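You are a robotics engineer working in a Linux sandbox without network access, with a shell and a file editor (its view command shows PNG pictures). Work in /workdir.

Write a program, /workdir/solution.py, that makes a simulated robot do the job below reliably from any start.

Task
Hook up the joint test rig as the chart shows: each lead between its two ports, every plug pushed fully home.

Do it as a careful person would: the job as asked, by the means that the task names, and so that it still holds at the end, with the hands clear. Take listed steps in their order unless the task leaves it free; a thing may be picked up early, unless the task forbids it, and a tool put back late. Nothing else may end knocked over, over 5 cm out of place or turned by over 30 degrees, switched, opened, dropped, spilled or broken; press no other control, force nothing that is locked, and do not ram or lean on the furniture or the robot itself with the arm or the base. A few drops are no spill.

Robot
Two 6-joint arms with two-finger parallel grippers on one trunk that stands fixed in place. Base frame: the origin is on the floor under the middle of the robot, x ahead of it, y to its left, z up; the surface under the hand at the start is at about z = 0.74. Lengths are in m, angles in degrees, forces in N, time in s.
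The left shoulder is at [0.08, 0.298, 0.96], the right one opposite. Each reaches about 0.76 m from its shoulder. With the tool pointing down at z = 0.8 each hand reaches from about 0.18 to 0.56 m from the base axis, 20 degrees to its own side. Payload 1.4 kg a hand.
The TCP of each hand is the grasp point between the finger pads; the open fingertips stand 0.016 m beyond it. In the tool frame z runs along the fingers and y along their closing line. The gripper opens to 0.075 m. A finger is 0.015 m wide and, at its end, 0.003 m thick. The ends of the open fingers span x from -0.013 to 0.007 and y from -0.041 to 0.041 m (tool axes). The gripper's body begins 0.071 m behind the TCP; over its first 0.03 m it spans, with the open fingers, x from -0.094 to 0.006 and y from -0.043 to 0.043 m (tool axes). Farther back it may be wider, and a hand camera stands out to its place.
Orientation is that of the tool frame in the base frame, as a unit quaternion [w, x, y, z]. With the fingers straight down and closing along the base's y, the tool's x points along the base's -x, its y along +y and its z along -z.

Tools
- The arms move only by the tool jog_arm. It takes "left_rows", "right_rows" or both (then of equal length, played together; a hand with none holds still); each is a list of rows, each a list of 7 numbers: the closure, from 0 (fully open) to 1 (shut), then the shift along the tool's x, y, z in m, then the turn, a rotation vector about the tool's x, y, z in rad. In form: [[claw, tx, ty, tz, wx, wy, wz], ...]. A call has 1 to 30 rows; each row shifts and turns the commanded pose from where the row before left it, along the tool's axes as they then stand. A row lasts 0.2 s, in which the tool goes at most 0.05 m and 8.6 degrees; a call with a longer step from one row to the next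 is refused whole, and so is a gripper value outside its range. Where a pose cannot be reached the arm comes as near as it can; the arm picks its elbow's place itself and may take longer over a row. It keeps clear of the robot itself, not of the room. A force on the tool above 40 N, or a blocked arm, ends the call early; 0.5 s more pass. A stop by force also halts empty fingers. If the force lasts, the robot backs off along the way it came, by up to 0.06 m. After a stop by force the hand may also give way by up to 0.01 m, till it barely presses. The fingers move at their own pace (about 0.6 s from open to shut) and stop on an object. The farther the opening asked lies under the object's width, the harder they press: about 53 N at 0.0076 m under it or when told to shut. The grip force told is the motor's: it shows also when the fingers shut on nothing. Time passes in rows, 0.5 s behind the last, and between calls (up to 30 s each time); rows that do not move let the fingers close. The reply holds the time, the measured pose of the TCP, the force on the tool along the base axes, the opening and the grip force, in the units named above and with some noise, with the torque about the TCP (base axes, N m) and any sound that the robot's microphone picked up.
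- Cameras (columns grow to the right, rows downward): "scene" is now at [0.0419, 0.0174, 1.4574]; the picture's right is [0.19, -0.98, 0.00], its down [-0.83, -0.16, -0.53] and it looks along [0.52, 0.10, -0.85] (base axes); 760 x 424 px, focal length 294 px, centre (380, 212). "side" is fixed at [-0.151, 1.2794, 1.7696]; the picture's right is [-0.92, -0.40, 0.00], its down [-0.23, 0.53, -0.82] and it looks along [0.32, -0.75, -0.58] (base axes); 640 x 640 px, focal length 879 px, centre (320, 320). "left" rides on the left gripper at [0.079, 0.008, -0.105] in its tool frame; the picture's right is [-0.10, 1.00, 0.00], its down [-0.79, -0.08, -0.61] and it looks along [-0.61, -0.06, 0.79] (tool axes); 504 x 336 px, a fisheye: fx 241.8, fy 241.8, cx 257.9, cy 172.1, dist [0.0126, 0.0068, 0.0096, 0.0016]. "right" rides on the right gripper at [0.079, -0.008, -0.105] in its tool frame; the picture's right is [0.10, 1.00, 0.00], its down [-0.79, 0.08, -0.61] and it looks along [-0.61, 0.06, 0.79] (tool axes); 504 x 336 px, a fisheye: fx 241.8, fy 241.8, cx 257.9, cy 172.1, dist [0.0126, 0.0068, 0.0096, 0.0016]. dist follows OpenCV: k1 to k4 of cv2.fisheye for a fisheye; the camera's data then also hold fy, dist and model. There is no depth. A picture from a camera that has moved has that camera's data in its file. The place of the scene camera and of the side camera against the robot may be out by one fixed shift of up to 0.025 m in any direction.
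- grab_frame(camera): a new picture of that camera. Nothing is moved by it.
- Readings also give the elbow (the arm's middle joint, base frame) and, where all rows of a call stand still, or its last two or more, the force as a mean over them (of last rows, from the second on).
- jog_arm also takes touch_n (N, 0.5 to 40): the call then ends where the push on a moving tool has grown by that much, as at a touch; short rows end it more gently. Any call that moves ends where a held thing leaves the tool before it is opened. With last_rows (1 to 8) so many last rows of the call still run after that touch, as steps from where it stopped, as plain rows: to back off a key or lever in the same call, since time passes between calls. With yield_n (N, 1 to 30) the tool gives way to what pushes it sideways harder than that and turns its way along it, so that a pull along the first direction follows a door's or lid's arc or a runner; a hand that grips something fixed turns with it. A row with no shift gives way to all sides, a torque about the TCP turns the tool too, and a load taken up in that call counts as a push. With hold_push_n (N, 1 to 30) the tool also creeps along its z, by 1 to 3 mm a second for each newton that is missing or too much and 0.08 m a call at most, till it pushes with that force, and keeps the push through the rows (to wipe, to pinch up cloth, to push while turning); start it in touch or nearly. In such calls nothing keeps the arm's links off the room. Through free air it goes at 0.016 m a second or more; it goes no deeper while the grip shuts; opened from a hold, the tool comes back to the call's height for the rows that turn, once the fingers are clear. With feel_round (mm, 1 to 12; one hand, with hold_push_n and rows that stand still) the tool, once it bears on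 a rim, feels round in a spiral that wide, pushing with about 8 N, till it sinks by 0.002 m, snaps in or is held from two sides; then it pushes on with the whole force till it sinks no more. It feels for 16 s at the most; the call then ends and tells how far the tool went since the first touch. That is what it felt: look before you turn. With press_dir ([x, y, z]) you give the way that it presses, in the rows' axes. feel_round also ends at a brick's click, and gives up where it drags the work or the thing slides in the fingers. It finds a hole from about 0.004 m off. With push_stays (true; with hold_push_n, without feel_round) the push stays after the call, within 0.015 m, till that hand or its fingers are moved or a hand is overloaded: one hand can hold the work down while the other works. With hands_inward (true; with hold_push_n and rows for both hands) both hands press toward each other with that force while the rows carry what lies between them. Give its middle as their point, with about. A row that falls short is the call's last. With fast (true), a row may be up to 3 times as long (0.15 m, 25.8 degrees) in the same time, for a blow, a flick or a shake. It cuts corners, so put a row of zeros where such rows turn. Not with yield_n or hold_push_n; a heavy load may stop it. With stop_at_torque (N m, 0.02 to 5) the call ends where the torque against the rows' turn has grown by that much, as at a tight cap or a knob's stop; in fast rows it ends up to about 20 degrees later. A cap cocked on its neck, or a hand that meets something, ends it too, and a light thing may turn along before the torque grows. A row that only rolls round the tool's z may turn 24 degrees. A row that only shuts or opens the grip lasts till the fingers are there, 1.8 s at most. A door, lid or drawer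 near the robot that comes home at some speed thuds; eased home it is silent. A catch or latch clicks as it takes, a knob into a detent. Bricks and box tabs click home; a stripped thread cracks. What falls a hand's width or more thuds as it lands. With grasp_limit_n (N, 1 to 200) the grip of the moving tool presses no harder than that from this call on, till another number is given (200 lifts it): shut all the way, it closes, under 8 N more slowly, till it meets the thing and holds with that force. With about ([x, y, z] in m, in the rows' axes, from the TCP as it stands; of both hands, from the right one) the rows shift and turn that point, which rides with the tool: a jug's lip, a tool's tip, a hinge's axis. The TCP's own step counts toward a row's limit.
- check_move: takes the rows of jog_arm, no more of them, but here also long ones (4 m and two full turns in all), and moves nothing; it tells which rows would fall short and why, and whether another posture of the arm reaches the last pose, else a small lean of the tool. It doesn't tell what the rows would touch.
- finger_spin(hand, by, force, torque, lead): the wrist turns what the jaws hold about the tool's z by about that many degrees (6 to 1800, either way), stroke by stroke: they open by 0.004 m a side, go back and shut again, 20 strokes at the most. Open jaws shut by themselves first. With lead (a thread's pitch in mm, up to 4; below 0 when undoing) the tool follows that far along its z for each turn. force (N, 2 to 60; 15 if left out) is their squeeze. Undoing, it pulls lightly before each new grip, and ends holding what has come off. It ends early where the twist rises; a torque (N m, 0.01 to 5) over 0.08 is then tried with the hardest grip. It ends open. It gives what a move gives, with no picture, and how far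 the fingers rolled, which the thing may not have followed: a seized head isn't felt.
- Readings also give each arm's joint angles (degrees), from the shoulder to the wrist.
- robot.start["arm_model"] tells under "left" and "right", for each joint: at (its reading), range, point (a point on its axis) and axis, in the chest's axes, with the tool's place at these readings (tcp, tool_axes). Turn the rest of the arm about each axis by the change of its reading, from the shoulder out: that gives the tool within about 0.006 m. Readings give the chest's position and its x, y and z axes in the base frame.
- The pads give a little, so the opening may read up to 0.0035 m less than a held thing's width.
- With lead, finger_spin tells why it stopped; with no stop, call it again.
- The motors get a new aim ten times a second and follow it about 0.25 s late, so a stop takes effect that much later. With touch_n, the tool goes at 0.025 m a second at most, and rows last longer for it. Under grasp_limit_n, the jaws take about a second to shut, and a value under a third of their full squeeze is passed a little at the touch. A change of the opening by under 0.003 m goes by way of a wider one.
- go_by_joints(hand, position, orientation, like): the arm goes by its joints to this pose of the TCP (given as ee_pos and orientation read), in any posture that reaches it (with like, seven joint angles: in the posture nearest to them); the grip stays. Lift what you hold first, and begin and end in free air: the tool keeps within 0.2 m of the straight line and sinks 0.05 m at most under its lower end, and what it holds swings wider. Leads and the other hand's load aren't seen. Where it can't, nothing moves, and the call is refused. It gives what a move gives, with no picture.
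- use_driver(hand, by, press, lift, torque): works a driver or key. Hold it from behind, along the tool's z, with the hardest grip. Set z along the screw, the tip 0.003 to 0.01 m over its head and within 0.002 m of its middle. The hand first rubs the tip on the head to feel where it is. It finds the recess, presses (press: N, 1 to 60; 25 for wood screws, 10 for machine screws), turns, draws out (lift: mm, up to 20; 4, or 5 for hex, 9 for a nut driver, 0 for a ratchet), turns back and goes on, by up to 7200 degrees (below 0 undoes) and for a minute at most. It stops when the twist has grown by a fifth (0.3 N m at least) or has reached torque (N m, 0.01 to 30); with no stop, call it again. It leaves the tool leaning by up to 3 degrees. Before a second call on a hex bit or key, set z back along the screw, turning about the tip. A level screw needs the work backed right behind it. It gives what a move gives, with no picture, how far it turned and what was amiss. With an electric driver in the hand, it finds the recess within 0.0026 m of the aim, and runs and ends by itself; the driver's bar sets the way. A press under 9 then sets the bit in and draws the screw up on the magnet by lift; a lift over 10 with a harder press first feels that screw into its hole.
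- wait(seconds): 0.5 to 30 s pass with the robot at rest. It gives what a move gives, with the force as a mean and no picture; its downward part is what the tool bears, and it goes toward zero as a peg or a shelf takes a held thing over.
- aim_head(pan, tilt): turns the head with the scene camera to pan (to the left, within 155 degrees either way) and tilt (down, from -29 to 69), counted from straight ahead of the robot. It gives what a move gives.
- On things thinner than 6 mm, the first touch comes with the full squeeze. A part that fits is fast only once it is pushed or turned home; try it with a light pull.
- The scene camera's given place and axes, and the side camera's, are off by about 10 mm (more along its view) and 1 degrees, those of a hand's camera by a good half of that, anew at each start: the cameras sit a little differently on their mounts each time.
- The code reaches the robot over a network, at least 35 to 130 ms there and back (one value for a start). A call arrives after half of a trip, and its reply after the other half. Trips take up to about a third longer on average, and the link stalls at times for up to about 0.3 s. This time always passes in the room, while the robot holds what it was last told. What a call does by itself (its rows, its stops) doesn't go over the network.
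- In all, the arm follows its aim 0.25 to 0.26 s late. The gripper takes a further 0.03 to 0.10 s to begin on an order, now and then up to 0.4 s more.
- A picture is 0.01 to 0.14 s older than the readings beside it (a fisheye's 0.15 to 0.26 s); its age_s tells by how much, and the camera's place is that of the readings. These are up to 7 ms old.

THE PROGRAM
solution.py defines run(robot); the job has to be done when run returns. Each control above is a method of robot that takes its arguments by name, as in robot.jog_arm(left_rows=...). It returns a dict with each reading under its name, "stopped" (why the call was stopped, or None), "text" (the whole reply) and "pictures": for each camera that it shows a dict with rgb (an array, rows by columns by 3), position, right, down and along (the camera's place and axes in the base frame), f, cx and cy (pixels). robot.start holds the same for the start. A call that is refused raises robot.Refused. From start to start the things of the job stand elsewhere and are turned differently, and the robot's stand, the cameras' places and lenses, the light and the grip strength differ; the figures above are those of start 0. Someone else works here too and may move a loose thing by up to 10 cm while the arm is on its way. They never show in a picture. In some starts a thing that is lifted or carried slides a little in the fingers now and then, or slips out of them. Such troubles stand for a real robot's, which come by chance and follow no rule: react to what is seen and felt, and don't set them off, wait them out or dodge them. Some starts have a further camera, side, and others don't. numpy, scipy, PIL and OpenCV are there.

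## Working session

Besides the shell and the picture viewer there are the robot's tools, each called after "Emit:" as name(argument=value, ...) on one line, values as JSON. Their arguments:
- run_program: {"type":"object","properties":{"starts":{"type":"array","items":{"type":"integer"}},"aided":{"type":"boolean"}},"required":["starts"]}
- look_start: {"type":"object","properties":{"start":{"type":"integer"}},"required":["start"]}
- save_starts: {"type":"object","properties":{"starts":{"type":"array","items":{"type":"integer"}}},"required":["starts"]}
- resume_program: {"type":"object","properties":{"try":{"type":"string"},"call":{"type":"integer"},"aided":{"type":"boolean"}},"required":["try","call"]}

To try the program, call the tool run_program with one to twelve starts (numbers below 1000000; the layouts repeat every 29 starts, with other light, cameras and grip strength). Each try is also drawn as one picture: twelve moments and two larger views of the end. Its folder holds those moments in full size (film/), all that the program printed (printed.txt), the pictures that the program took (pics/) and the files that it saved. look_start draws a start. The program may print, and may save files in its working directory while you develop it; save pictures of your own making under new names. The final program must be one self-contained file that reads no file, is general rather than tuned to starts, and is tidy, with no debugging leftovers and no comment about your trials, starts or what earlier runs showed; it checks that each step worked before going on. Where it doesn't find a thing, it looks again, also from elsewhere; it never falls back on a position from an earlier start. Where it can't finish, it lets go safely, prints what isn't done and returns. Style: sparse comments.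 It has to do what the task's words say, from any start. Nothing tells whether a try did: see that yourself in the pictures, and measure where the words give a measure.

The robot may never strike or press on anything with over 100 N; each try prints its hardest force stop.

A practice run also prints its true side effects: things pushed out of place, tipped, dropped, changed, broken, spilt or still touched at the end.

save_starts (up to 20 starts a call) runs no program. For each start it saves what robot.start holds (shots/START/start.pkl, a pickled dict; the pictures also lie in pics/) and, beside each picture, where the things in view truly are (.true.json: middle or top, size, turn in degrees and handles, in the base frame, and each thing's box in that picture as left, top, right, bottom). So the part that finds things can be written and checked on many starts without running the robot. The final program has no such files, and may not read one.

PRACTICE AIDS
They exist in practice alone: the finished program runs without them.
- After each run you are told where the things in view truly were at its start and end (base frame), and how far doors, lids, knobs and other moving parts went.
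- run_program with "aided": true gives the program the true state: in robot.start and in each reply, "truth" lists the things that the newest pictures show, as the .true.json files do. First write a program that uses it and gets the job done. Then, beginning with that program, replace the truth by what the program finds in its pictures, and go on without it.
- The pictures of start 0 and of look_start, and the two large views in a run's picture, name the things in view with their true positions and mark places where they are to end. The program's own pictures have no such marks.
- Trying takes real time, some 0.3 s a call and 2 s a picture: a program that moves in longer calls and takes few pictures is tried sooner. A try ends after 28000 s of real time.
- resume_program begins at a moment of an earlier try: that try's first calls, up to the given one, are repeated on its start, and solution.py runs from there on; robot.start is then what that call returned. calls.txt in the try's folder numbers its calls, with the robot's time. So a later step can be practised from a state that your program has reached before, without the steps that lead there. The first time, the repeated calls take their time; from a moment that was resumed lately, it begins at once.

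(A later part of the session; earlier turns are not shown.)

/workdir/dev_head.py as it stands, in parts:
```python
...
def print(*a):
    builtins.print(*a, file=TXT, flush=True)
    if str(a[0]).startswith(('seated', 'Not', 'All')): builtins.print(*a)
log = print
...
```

```bash
cd /workdir && python show.py 023_51 survey 1.5 && cp v/a.png v/b.png && python show.py 023_33 survey 1.5; grep -n -E "^(left|right)|survey" runs/023_start51/log.txt | cut -c1-90 | head -60
```

```text
4:  0 c17 t29 survey s0.00 loose  scores ora0.69 yel0.69 yel0.67 blu0.62
6:left orange MOTOR [-84.7 172.8 8.3 0.0 0.0 -8.0]
26:  11 c59 t129 survey s0.00 loose  scores ora0.70 yel0.69 yel0.68 blu0.64
28:left orange X1 [-136.1 151.2 8.3 0.0 0.0 -26.0]
48:  22 c97 t201 survey s0.00 loose  scores gre0.67 yel0.69 yel0.68 blu0.63
50:left grey X3 [-81.3 260.0 8.3 0.0 0.0 71.0]
64:  29 c124 t251 survey s0.00 loose  scores gre0.00 yel0.69 yel0.68 blu0.61
66:left grey X3 [-79.9 258.0 9.2 2.1 2.5 64.9]
70:  32 c129 t274 survey s0.00 loose  scores gre0.36 yel0.69 yel0.68 blu0.62
72:left grey BRAKE [-115.3 248.8 8.3 0.0 0.0 105.0]
81:  39 c142 t313 survey s0.00 loose  scores gre0.38 yel0.68 yel0.68 blu0.61
83:left grey BRAKE [-65.0 276.2 8.3 0.0 0.0 60.0]
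111:  51 c198 t451 survey s0.00 loose  scores yel0.68 yel0.68 blu0.63
113:left grey BRAKE [-84.5 180.0 8.3 0.0 0.0 0.0]
134:  63 c240 t545 survey s0.00 loose  scores yel0.70 yel0.69 blu0.63
136:left grey X3 [-138.5 49.5 8.3 0.0 0.0 -45.0]
158:  75 c281 t623 survey s0.00 loose  scores yel0.68 yel0.68
160:right green X2 [-49.6 -158.2 8.3 0.0 0.0 26.0]
182:  86 c325 t721 survey s0.00 loose  scores gre0.60 yel0.64 blu0.54
184:right green ENCODER [-164.0 -29.0 8.3 0.0 0.0 -105.0]
196:  92 c347 t768 survey s0.00 loose  scores gre0.00 blu0.58
198:left green ENCODER [-196.6 22.3 8.3 0.0 0.0 -30.0]
202:  95 c352 t784 survey s0.00 loose  scores gre0.60 yel0.00 blu0.59
204:left green ENCODER [-203.2 -7.3 8.3 0.0 0.0 -98.0]
219:  103 c372 t821 survey s0.00 loose  scores gre0.61 yel0.69 blu0.62
221:left green ENCODER [-201.6 -13.8 8.7 11.1 4.6 -94.8]
253:  119 c426 t917 survey s0.00 loose  scores blu0.52
255:left green X2 [0.0 44.0 35.0 0.0 0.0 0.0]
278:  130 c470 t1006 survey s0.00 loose  scores blu0.52
280:right green ENCODER [-184.5 121.4 8.3 0.0 0.0 112.0]
299:  141 c496 t1061 survey s0.00 loose  scores gre0.64 blu0.51
301:left green ENCODER [-194.5 30.0 8.3 0.0 0.0 0.0]
307:  144 c504 t1081 survey s0.00 loose  scores gre0.65 blu0.52
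309:left green ENCODER [-185.8 27.4 12.1 2.6 -8.3 8.2]
314:  147 c512 t1103 survey s0.00 loose  scores gre0.63 blu0.52
316:left green ENCODER [-186.0 27.7 12.9 2.0 -8.4 8.6]
321:  150 c520 t1125 survey s0.00 loose  scores gre0.62 blu0.51
323:left green ENCODER [0.0 44.0 35.0 0.0 0.0 0.0]
346:  161 c564 t1215 survey s0.00 loose  scores blu0.53
348:left green X2 [-158.3 136.1 8.3 0.0 0.0 -169.0]
357:  168 c577 t1240 survey s0.00 loose  scores gre0.51 blu0.51
359:left green X2 [-161.5 130.7 12.3 -6.2 -5.5 -167.3]
372:  176 c602 t1282 survey s0.00 loose  scores gre0.58 blu0.51
374:left green X2 [-161.2 135.5 10.4 -3.1 10.0 -166.2]
389:  183 c625 t1335 survey s0.00 loose  scores gre0.00 blu0.51
```

View /workdir/v/b.png

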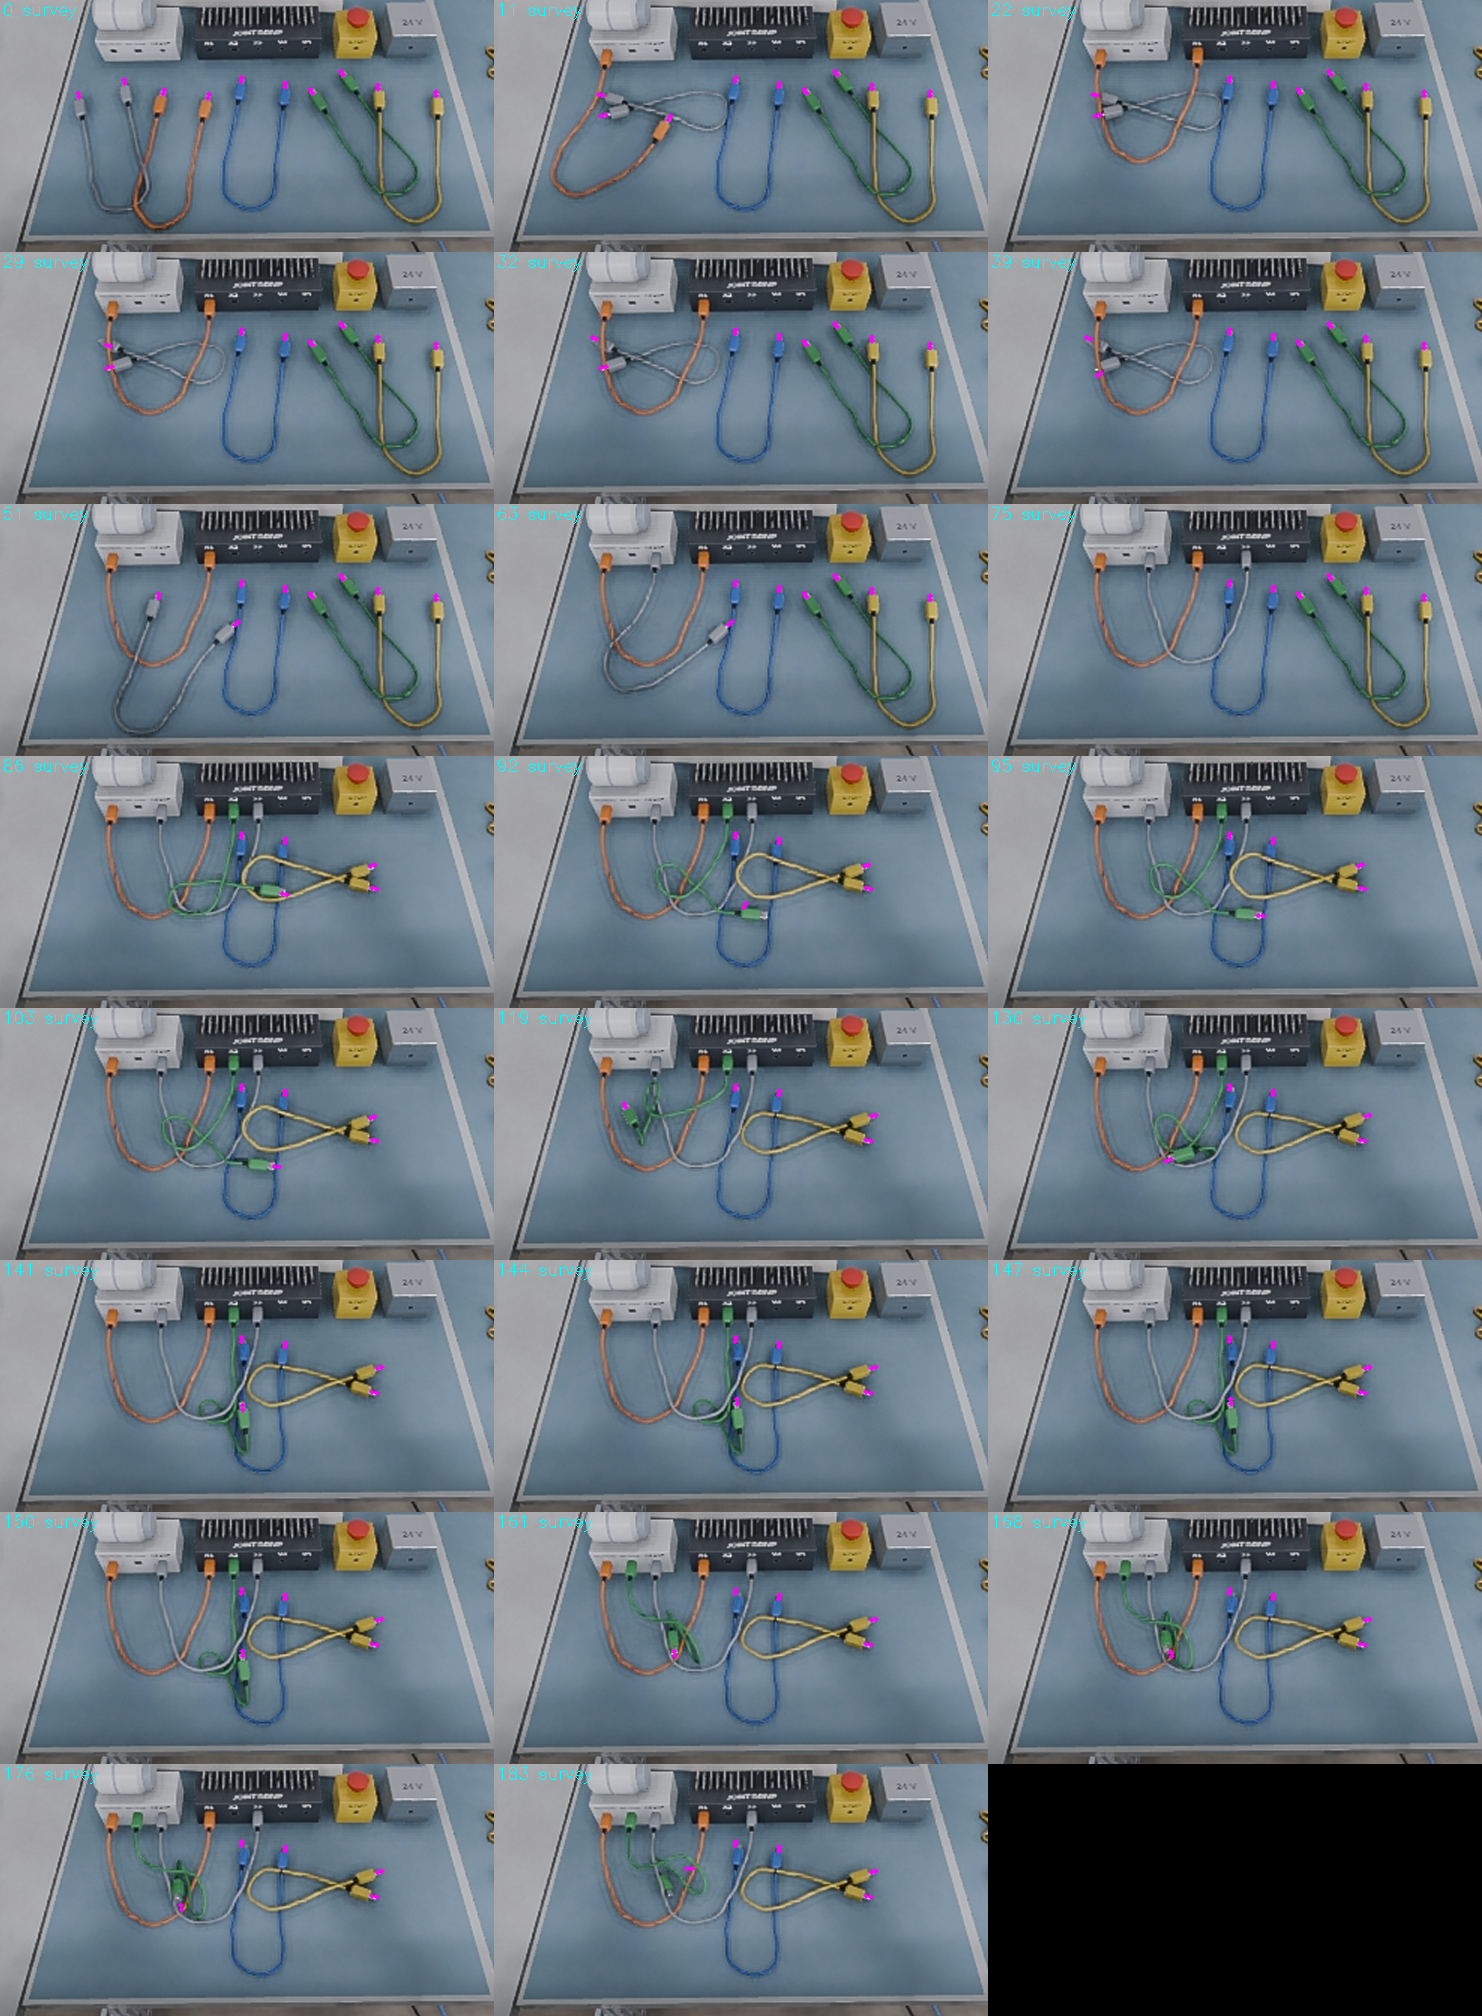

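```bash
cd /workdir && sed -n '83,112p;158,196p;221,253p;299,322p' runs/023_start51/log.txt | cut -c1-210
```

```text
left grey BRAKE [-65.0 276.2 8.3 0.0 0.0 60.0]
  40 c144 t331 sight s0.90 body 0.77 relief 0.00 plug [-69.9 276.8 9.7 0.8 -6.8 65.2]
  grip 5 3.29 [0.98 0.99 0.   0.  ]
  41 c146 t336 sight s0.72 body 0.62 relief 1.00 plug [-69.9 276.4 7.6 -1.0 5.0 64.5]
  42 c148 t338 sight s0.69 body 0.65 relief 1.00 plug [-70.0 276.2 8.1 -1.2 4.2 64.7]
  43 c155 t346 entry s0.67 
  44 c160 t352 sight s0.61 body 0.65 relief 0.78 plug [-67.4 275.1 8.2 -0.9 2.1 65.6]
  creep 0 [-0.23  6.59 -2.41]
  creep 0 [-2.53  1.91 -0.28]
  creep 0 [-2.18 -0.31 -2.38]
  creep 0 [-1.37  0.04 -0.03]
  width 16.5
  width 15.8
  45 c167 t360 refit s0.66 body 0.61 relief 1.00 change [-0.4 -0.7 0.3 0.1 -1.2 -0.0]
  46 c167 t360 grasp s0.66 hidden [False False False] held [3.9 -0.7 0.5 0.1 -1.4 -0.0]
  47 c169 t364 back s0.73 
  landing 0.21 0.1
  48 c176 t392 held s0.90 held [3.9 -0.7 0.5 0.1 -1.4 -0.0] plug [-42.7 172.8 31.9 0.0 0.3 0.3]
  49 c181 t398 held s0.86 held [3.9 -0.7 0.5 0.1 -1.4 -0.0] plug [-21.7 173.2 35.8 0.0 -0.3 0.3]
  before [-14.21   0.09  -0.31]
  land [-10.6    0.04  -0.34]
  50 c188 t408 held s0.91 held [3.9 -0.7 0.5 0.1 -1.4 -0.0] plug [-5.3 173.7 36.9 -0.2 -0.6 -0.2]
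  push 21 False
  push 25 False
    stops so far: 1
    stopped in row 9 (left hand): the arm was blocked; the commanded pose is now the measured one
  giving up: stopped in row 9 (left hand): the arm was blocked; the commanded pose is now the measured one
  lay down at [-84.5 180.0 8.3 0.0 0.0 0.0]
  51 c198 t451 survey s0.00 loose  scores yel0.68 yel0.68 blu0.63
  order 4.9 grey green blue yellow
  75 c281 t623 survey s0.00 loose  scores yel0.68 yel0.68
  order 4.3 green blue yellow
right green X2 [-49.6 -158.2 8.3 0.0 0.0 26.0]
  76 c283 t635 sight s0.76 body 0.90 relief 0.00 plug [-47.3 -157.9 10.7 -0.5 -16.9 27.8]
  grip 0 0.8 [0. 0. 0. 0.]
  77 c285 t639 sight s0.76 body 0.91 relief 1.00 plug [-45.3 -157.2 6.4 1.2 0.8 27.2]
  78 c287 t642 sight s0.76 body 0.93 relief 1.00 plug [-45.4 -157.4 6.3 1.2 0.5 27.4]
  79 c291 t646 sight s0.68 body 0.93 relief 1.00 plug [-46.0 -157.2 6.8 1.1 0.3 27.7]
  creep 3 [ 0.96 -1.49  3.36]
  creep 0.7 [ 0.28 -0.44  0.96]
  width 16.3
  width 15.7
  80 c296 t652 refit s0.77 body 0.78 relief 1.00 change [-0.3 0.1 0.1 -0.0 0.5 -0.1]
  81 c296 t652 grasp s0.77 hidden [False False False] held [-0.5 0.1 -2.3 -0.0 0.4 -0.1]
  landing 5.33 0.07
  82 c303 t682 held s0.77 held [-0.5 0.1 -2.3 -0.0 0.4 -0.1] plug [-41.4 40.1 29.2 -0.8 0.2 -0.2]
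  83 c308 t687 held s0.83 held [-0.5 0.1 -2.3 -0.0 0.4 -0.1] plug [-22.0 43.3 35.9 -0.1 -0.0 0.0]
  before [-13.81   0.34   0.2 ]
  land [-9.3  -0.93  1.1 ]
  84 c315 t698 held s0.88 held [-0.5 0.1 -2.3 -0.0 0.4 -0.1] plug [-7.9 43.6 37.1 -0.1 0.3 0.2]
  push 21 False
  push 25 False
  push 30 True
  85 c320 t712 held s0.87 held [-0.5 0.1 -2.3 -0.0 0.4 -0.1] plug [3.4 44.0 33.2 0.9 -0.7 -0.3]
  86 c325 t721 survey s0.00 loose  scores gre0.60 yel0.64 blu0.54
  order 5.4 blue yellow green
right green ENCODER [-164.0 -29.0 8.3 0.0 0.0 -105.0]
  87 c327 t733 sight s0.92 body 1.00 relief 0.00 plug [-161.6 -31.1 6.2 5.1 2.1 -95.3]
  grip 13 5.8 [0. 0. 1. 1.]
  88 c329 t737 sight s0.84 body 0.92 relief 0.00 plug [-162.7 -27.2 8.5 8.5 -7.3 -95.9]
  89 c331 t740 sight s0.87 body 0.83 relief 0.00 plug [-162.5 -27.3 12.8 8.8 -11.1 -95.2]
  90 c335 t744 sight s0.86 body 0.88 relief 0.00 plug [-162.5 -26.7 13.5 8.6 -11.4 -95.6]
  creep 3 [1.55 0.16 2.49]
  creep 0.7 [0.36 1.17 0.89]
  width 16.5
  width 15.7
  91 c340 t750 grasp s0.83 hidden [False False False] held [-31.2 0.0 -3.3 0.0 13.7 180.0]
  lay down at [-196.6 22.3 8.3 0.0 0.0 -30.0]
  92 c347 t768 survey s0.00 loose  scores gre0.00 blu0.58
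left green ENCODER [-201.6 -13.8 8.7 11.1 4.6 -94.8]
  104 c374 t832 sight s0.92 body 0.86 relief 0.00 plug [-200.8 -14.9 10.1 11.4 -4.1 -97.7]
  grip 4 2.47 [0.01 0.   0.   0.09]
  105 c376 t836 sight s0.75 body 0.46 relief 0.78 plug [-200.2 -16.0 9.3 8.6 4.1 -97.0]
  106 c378 t839 sight s0.67 body 0.43 relief 0.56 plug [-200.3 -15.6 9.4 8.2 5.1 -96.6]
  107 c385 t847 entry s0.65 
  108 c390 t853 sight s0.61 body 0.39 relief 0.00 plug [-199.9 -15.8 9.1 8.4 4.7 -96.7]
  109 c390 t853 sight s0.61 body 0.67 relief 0.00 plug [-201.0 -12.5 -2.3 8.2 26.4 -100.5]
  creep 0 [6.09 0.38 1.3 ]
  creep 0 [-3.37  0.17  0.33]
  creep 0 [0.67 3.14 0.51]
  creep 0 [-1.44 -0.59 -1.99]
  width 16.5
  width 15.8
  110 c397 t862 refit s0.56 body 0.24 relief 0.67 change [0.3 0.1 0.4 -0.0 1.6 -0.0]
  111 c397 t862 refit s0.56 body 0.24 gain -0.04 change [2.2 -0.1 -1.3 0.0 3.6 -0.0]
  112 c397 t862 grasp s0.56 hidden [False False False] held [0.9 0.0 -3.7 -0.0 6.3 -0.0]
  113 c399 t866 back s0.71 
  settle 8.290231229640106
  settle 6.577123837762922
  114 c404 t878 refit s0.77 body 0.31 relief 1.00 change [0.1 -0.3 -0.4 -0.1 2.2 -0.1]
  115 c404 t878 refit s0.77 body 0.68 gain 0.09 change [-2.8 -0.4 13.0 -0.0 -21.4 -0.1]
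  116 c404 t878 held s0.77 held [1.0 -0.3 -4.0 -0.1 8.5 -0.1] plug [-42.3 215.5 33.2 -0.5 2.6 -1.0]
  117 c409 t884 held s0.81 held [1.0 -0.3 -4.0 -0.1 8.5 -0.1] plug [-18.9 218.5 37.1 -0.1 -0.6 0.2]
  before [-14.15   1.54   0.33]
  land [-8.16  0.38  1.84]
  118 c416 t894 held s0.74 held [1.0 -0.3 -4.0 -0.1 8.5 -0.1] plug [-6.5 220.9 35.5 0.1 -0.3 0.1]
  push 21 False
  push 25 False
    stops so far: 2
  giving up: stopped in row 9 (left hand): the arm was blocked; the commanded pose is now the measured one
  lay down at [-84.5 220.0 8.3 0.0 0.0 0.0]
  119 c426 t917 survey s0.00 loose  scores blu0.52
  141 c496 t1061 survey s0.00 loose  scores gre0.64 blu0.51
  order 2.2 blue green yellow
left green ENCODER [-194.5 30.0 8.3 0.0 0.0 0.0]
  142 c498 t1072 sight s0.61 body 1.00 relief 0.00 plug [-185.6 27.4 9.7 1.2 -9.1 7.8]
  grip 4 1.44 [0.   1.   0.   0.01]
    left hand out of reach, approached as far as the arm can: row 9 (row 9: the arm would meet the robot's body; short by 0.013 m and 1.0 degrees)
  143 c500 t1076 sight s0.80 body 0.92 relief 1.00 plug [-185.8 27.4 12.1 2.6 -8.3 8.2]
TROUBLE the arm fell short
  144 c504 t1081 survey s0.00 loose  scores gre0.65 blu0.52
  order 3.0 blue green yellow
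left green ENCODER [-185.8 27.4 12.1 2.6 -8.3 8.2]
  145 c506 t1093 sight s0.58 body 1.00 relief 0.00 plug [-187.0 27.9 11.6 0.3 -11.3 8.8]
  grip 0 3.1 [0. 1. 0. 1.]
  146 c508 t1098 sight s0.80 body 0.90 relief 1.00 plug [-186.0 27.7 12.9 2.0 -8.4 8.6]
TROUBLE the arm fell short
  147 c512 t1103 survey s0.00 loose  scores gre0.63 blu0.52
  order 5.1 blue green yellow
left green ENCODER [-186.0 27.7 12.9 2.0 -8.4 8.6]
  148 c514 t1114 sight s0.58 body 1.00 relief 0.00 plug [-186.7 28.5 10.8 0.6 -9.8 8.7]
  grip 5 4.42 [0.   1.   0.   0.01]
  149 c516 t1119 sight s0.80 body 0.92 relief 1.00 plug [-186.1 28.0 12.8 2.7 -8.0 8.4]
TROUBLE the arm fell short
  150 c520 t1125 survey s0.00 loose  scores gre0.62 blu0.51
  order 6.0 blue green yellow
```

View /workdir/v/a.png

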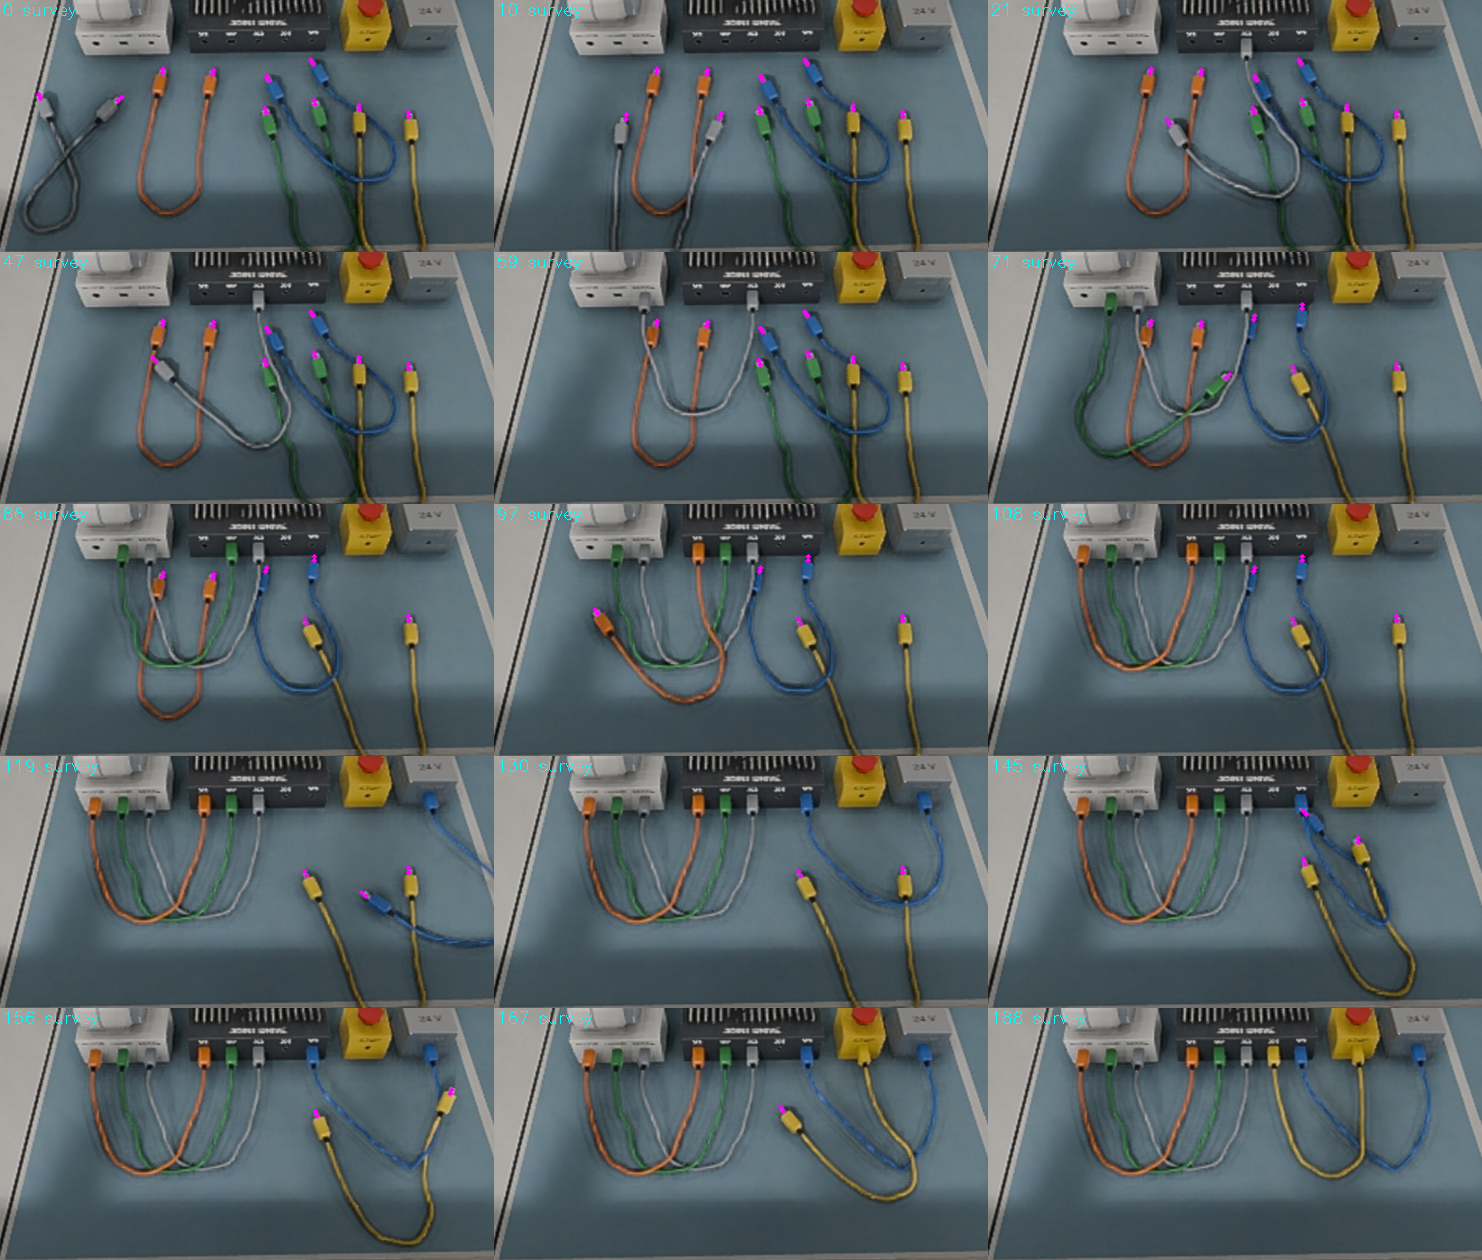

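```bash
cd /workdir && cat > t60.py <<'E'
import glob,re,collections
C=collections.defaultdict(collections.Counter)
for f in sorted(glob.glob('runs/02[23]_start*/log.txt')):
    cur=None; seq=[]; last=''; out=[]
    for l in open(f):
        w=l.split()
        if not w: continue
        if l.startswith(('left','right')): cur=(w[0][0],w[2])
        if ' held ' in l and 'plug [' in l: last=l[l.index('held ['):].strip()
        if w[0]=='push':
            if w[1]=='21': first=last
            if w[2]=='True': C[cur][w[1]]+=1
            if w[1]!='21' and (w[2]=='True' or w[1]=='30') or (w[1]=='25' and w[2]=='False'): out.append((cur,w[1],w[2],first))
    for o in out: print(f[5:-8],*o)
for k in sorted(C): print(k,dict(C[k]))
E
python t60.py; grep -h -i -E "blocked|body" runs/02[0-3]_start*/log.txt | cut -c1-150 | grep -v -E "sight|refit" | sort | uniq -c
```

```text
022_start32 ('l', 'ENCODER') 25 True held [-0.5 -0.4 -2.4 -0.1 -0.7 0.2] plug [-7.3 218.8 35.9 -0.1 0.1 -0.1]
022_start36 ('r', 'SUPPLY') 25 True held [1.0 0.2 -1.1 -0.3 2.7 0.6] plug [-7.1 -279.6 32.6 0.1 0.2 0.3]
022_start37 ('l', 'MOTOR') 25 True held [0.9 -0.5 0.1 0.1 0.3 -0.5] plug [-7.3 264.0 33.6 -0.1 -0.1 -0.1]
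022_start37 ('l', 'ENCODER') 25 True held [0.2 -0.5 -1.1 0.4 0.8 -0.5] plug [-5.3 219.1 33.2 -0.3 0.2 -0.2]
022_start40 ('r', 'X4') 25 True held [0.8 0.3 -1.9 -0.1 -0.1 0.1] plug [-7.7 -42.9 36.6 -0.1 -0.2 0.1]
023_start34 ('l', 'X3') 25 False held [-0.4 -0.5 -1.4 0.2 0.3 -0.4] plug [-7.4 3.3 34.8 0.6 0.4 0.1]
023_start34 ('l', 'X3') 30 False held [-0.4 -0.5 -1.4 0.2 0.3 -0.4] plug [-7.4 3.3 34.8 0.6 0.4 0.1]
023_start34 ('l', 'ENCODER') 25 True held [-0.1 -0.1 -0.2 -0.2 0.3 0.2] plug [-7.3 219.7 33.4 -0.2 0.2 -0.1]
023_start48 ('l', 'ENCODER') 25 True held [-0.7 -0.2 -1.7 0.1 -0.0 0.3] plug [-6.3 219.7 33.9 -0.5 -0.1 -0.2]
023_start51 ('l', 'BRAKE') 25 False held [3.9 -0.7 0.5 0.1 -1.4 -0.0] plug [-5.3 173.7 36.9 -0.2 -0.6 -0.2]
023_start51 ('l', 'X3') 25 False held [3.8 -1.3 -0.3 0.3 -0.0 -1.3] plug [-7.1 1.4 34.6 0.1 -0.2 -0.1]
023_start51 ('l', 'X3') 30 True held [3.8 -1.3 -0.3 0.3 -0.0 -1.3] plug [-7.1 1.4 34.6 0.1 -0.2 -0.1]
023_start51 ('r', 'X2') 25 False held [-0.5 0.1 -2.3 -0.0 0.4 -0.1] plug [-7.9 43.6 37.1 -0.1 0.3 0.2]
023_start51 ('r', 'X2') 30 True held [-0.5 0.1 -2.3 -0.0 0.4 -0.1] plug [-7.9 43.6 37.1 -0.1 0.3 0.2]
023_start51 ('l', 'ENCODER') 25 False held [1.0 -0.3 -4.0 -0.1 8.5 -0.1] plug [-6.5 220.9 35.5 0.1 -0.3 0.1]
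023_start55 ('l', 'ENCODER') 25 False held [-1.7 -0.2 -4.8 -0.1 15.0 -0.1] plug [-7.8 220.1 31.2 -0.0 0.4 0.1]
023_start55 ('l', 'ENCODER') 30 False held [-1.7 -0.2 -4.8 -0.1 15.0 -0.1] plug [-7.8 220.1 31.2 -0.0 0.4 0.1]
023_start55 ('l', 'ENCODER') 25 False held [-1.7 -0.2 -4.8 -0.1 15.0 -0.1] plug [-7.7 220.1 31.2 -0.1 0.4 -0.0]
023_start55 ('l', 'ENCODER') 30 False held [-1.7 -0.2 -4.8 -0.1 15.0 -0.1] plug [-7.7 220.1 31.2 -0.1 0.4 -0.0]
('l', 'BRAKE') {'21': 23}
('l', 'ENCODER') {'21': 20, '25': 4}
('l', 'MOTOR') {'21': 23, '25': 1}
('l', 'X1') {'21': 24}
('l', 'X2') {'21': 22}
('l', 'X3') {'21': 19, '30': 1}
('l', 'X4') {'21': 6}
('l', 'X5') {'21': 3}
('r', 'STOP') {'21': 23}
('r', 'SUPPLY') {'21': 23, '25': 1}
('r', 'X2') {'21': 1, '30': 1}
('r', 'X3') {'21': 3}
('r', 'X4') {'21': 15, '25': 1}
('r', 'X5') {'21': 20}
      1     left hand out of reach, approached as far as the arm can: row 9 (row 9: the arm would meet the robot's body; short by 0.013 m and 1.0 degrees)
      1     stopped in row 9 (left hand): the arm was blocked; the commanded pose is now the measured one
      3   giving up: stopped in row 9 (left hand): the arm was blocked; the commanded pose is now the measured one
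```

```bash
cd /workdir && sed -n '188,194p' runs/023_start51/calls.txt | cut -c1-400; sed -n '262,272p' runs/023_start33/log.txt | cut -c1-200
```

```text
188 408.1 s grab_frame
189 412.7 s jog_arm
190 417.1 s jog_arm
191 419.4 s jog_arm
192 441.5 s jog_arm
193 443.6 s jog_arm
194 445.0 s jog_arm
  width 16.3
  width 15.6
  135 c518 t977 refit s0.82 body 0.53 relief 1.00 change [0.1 -0.2 0.8 0.2 0.2 -0.0]
  136 c518 t977 grasp s0.82 hidden [False False False] held [-4.1 -0.2 -0.2 0.2 0.0 -0.0]
  landing 0.0 0.11
    heard: pop
    stops so far: 1, the hardest at 41 N
    stopped in row 19 (right hand): the force on the tool passed its limit at 41 N (the readings are from after the stop); the commanded pose is now the measured one
  giving up: stopped in row 19 (right hand): the force on the tool passed its limit at 41 N (the readings are from after the stop); the commanded pose is now the measured one
  lay down at [-84.5 -180.0 8.3 0.0 0.0 0.0]
  137 c527 t999 sight s0.77 body 0.61 relief 1.00 plug [1.0 175.0 35.1 1.2 0.3 1.3]
```

```bash
cd /workdir && grep -l blocked runs/02[0-3]_start*/log.txt; awk '/^left grey X3/{p=1} p{print; n++} n>42{exit}' runs/023_start34/log.txt | cut -c1-150 | tail -32; echo; awk '/^left green ENC/{p=1} p{print; n++} n>52{exit}' runs/023_start55/log.txt | cut -c1-150
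```

```text
runs/021_start16/log.txt
runs/023_start51/log.txt
  35 c139 t312 grasp s0.99 hidden [False False False] held [-0.4 -0.5 -1.4 0.2 0.3 -0.4]
  landing 2.05 0.15
  36 c146 t341 held s0.83 held [-0.4 -0.5 -1.4 0.2 0.3 -0.4] plug [-41.5 1.4 36.1 0.6 0.2 -0.3]
  37 c151 t347 held s0.84 held [-0.4 -0.5 -1.4 0.2 0.3 -0.4] plug [-20.5 -1.1 36.1 -0.2 -0.2 -0.1]
  before [-13.52   0.02   0.28]
  land [-10.05  -0.02   0.36]
  38 c158 t357 held s0.88 held [-0.4 -0.5 -1.4 0.2 0.3 -0.4] plug [-7.4 3.3 34.8 0.6 0.4 0.1]
  push 21 False
  push 25 False
  push 30 False
  39 c163 t373 held s0.85 held [-0.4 -0.5 -1.4 0.2 0.3 -0.4] plug [-21.0 6.9 27.6 1.4 4.1 -0.7]
  40 c169 t381 held s0.82 held [-0.4 -0.5 -1.4 0.2 0.3 -0.4] plug [-23.2 -2.2 35.2 0.0 0.1 -0.4]
  before [-14.12   0.03  -0.49]
  land [-8.73 -0.83  0.23]
  41 c176 t391 held s0.85 held [-0.4 -0.5 -1.4 0.2 0.3 -0.4] plug [-3.7 -0.5 34.0 -0.4 -0.5 0.2]
  push 21 True
  42 c179 t398 held s0.85 held [-0.4 -0.5 -1.4 0.2 0.3 -0.4] plug [3.9 -0.5 34.2 -1.1 -0.9 0.7]
  43 c184 t407 survey s0.00 loose  scores 
  order 6.0 grey green blue yellow
right grey BRAKE [-171.3 139.0 8.3 0.0 0.0 71.0]
  44 c186 t424 sight s0.98 body 0.92 relief 0.00 plug [-169.0 142.2 13.4 -2.5 -23.8 73.6]
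  grip 0 3.78 [0.   0.99 1.   1.  ]
  45 c188 t428 sight s0.68 body 0.80 relief 1.00 plug [-169.3 145.1 13.2 -0.5 -10.0 71.8]
  46 c190 t430 sight s0.81 body 0.51 relief 0.56 plug [-169.9 140.7 16.6 1.0 -5.9 70.8]
  47 c194 t435 sight s0.78 body 0.71 relief 1.00 plug [-169.1 140.7 15.1 0.8 -2.3 69.9]
  creep 3 [1.54 0.7  4.09]
  creep 0.7 [-0.23  0.11  1.64]
  creep 0 [-1.03  0.38 -0.36]
  width 16.4
  width 15.5
  48 c200 t442 refit s0.73 body 0.71 relief 1.00 change [-0.0 0.5 -0.6 -0.0 1.3 0.6]
  49 c200 t442 grasp s0.73 hidden [False False False] held [1.2 0.5 -0.2 -0.0 1.1 0.6]

left green ENCODER [-60.8 -79.0 8.3 0.0 0.0 11.0]
  1 c19 t53 sight s0.86 body 0.92 relief 1.00 plug [-56.6 -78.1 7.1 -1.5 1.2 11.7]
  grip 3 1.46 [0. 0. 0. 0.]
  2 c21 t57 sight s0.85 body 0.96 relief 1.00 plug [-57.8 -77.5 8.4 -1.4 1.2 12.2]
  3 c23 t60 sight s0.75 body 0.88 relief 1.00 plug [-58.6 -77.6 9.4 -1.0 0.5 12.1]
  4 c27 t64 sight s0.70 body 0.69 relief 1.00 plug [-58.6 -77.8 9.0 -0.8 0.6 12.1]
  creep 3 [ 1.05 -1.31  6.51]
  creep 0.7 [-0.49  0.06  0.73]
  width 16.2
  width 15.9
  5 c32 t70 refit s0.69 body 0.77 relief 0.89 change [-0.0 -0.2 -0.9 -0.1 5.7 -0.1]
  6 c32 t70 grasp s0.69 hidden [False False False] held [-1.7 -0.2 -4.8 -0.1 15.0 -0.1]
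  landing 0.09 0.1
  7 c39 t102 held s0.76 held [-1.7 -0.2 -4.8 -0.1 15.0 -0.1] plug [-42.3 216.1 33.3 -0.3 0.5 -0.0]
  8 c44 t107 held s0.79 held [-1.7 -0.2 -4.8 -0.1 15.0 -0.1] plug [-22.2 219.8 34.3 0.1 0.2 0.2]
  before [-14.21  -0.55  -0.53]
  land [-11.29   0.41  -1.41]
  9 c51 t117 held s0.81 held [-1.7 -0.2 -4.8 -0.1 15.0 -0.1] plug [-7.8 220.1 31.2 -0.0 0.4 0.1]
  push 21 False
  push 25 False
  push 30 False
  10 c56 t132 held s0.84 held [-1.7 -0.2 -4.8 -0.1 15.0 -0.1] plug [-2.7 219.8 31.2 -0.1 0.0 0.3]
  11 c62 t140 held s0.77 held [-1.7 -0.2 -4.8 -0.1 15.0 -0.1] plug [-21.7 215.8 34.6 -0.2 -0.1 -0.2]
  before [-14.75   0.38  -0.33]
  land [-12.49   1.12  -2.94]
  12 c69 t150 held s0.83 held [-1.7 -0.2 -4.8 -0.1 15.0 -0.1] plug [-7.7 220.1 31.2 -0.1 0.4 -0.0]
  push 21 False
  push 25 False
  push 30 False
  13 c74 t164 held s0.85 held [-1.7 -0.2 -4.8 -0.1 15.0 -0.1] plug [-1.5 219.9 31.4 -0.1 -0.0 0.2]
  14 c79 t172 survey s0.00 loose  scores 
  order 1.2 blue grey green orange yellow
left green X2 [-81.6 103.2 8.3 0.0 0.0 -22.0]
  15 c81 t192 sight s0.72 body 1.00 relief 0.00 plug [-81.0 102.1 11.6 0.8 -6.8 -21.9]
  grip 0 0.8 [0. 0. 0. 0.]
  16 c83 t196 sight s0.73 body 0.93 relief 1.00 plug [-81.3 102.5 9.9 0.0 1.2 -21.9]
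  17 c85 t198 sight s0.67 body 0.89 relief 1.00 plug [-81.0 102.6 9.4 0.1 1.4 -21.6]
  18 c89 t203 sight s0.61 body 0.90 relief 1.00 plug [-80.4 102.3 8.6 0.3 1.7 -21.4]
  creep 3 [-0.43 -0.69  3.27]
  creep 0.7 [-0.64 -0.45  0.58]
  width 16.2
  width 16.1
  19 c94 t209 refit s0.57 body 0.87 relief 1.00 change [0.1 -0.4 0.2 0.1 0.2 -0.5]
  20 c94 t209 grasp s0.57 hidden [False False False] held [0.7 -0.4 -0.4 0.1 0.1 -0.5]
  21 c96 t215 held s0.75 held [0.7 -0.4 -0.4 0.1 0.1 -0.5] plug [-44.1 40.0 33.1 -0.1 0.8 -1.5]
  22 c101 t220 held s0.81 held [0.7 -0.4 -0.4 0.1 0.1 -0.5] plug [-22.0 44.3 34.6 -0.1 -0.3 0.4]
  before [-14.46  -0.    -0.09]
  land [-10.33  -0.08   0.04]
  23 c108 t230 held s0.82 held [0.7 -0.4 -0.4 0.1 0.1 -0.5] plug [-5.6 43.8 34.3 -0.4 -0.1 0.1]
  push 21 True
  24 c111 t237 held s0.85 held [0.7 -0.4 -0.4 0.1 0.1 -0.5] plug [0.1 43.7 34.5 -0.8 -0.6 0.4]
  25 c116 t245 survey s0.00 loose  scores gre0.65 blu0.65
  order 0.8 orange blue grey yellow
```

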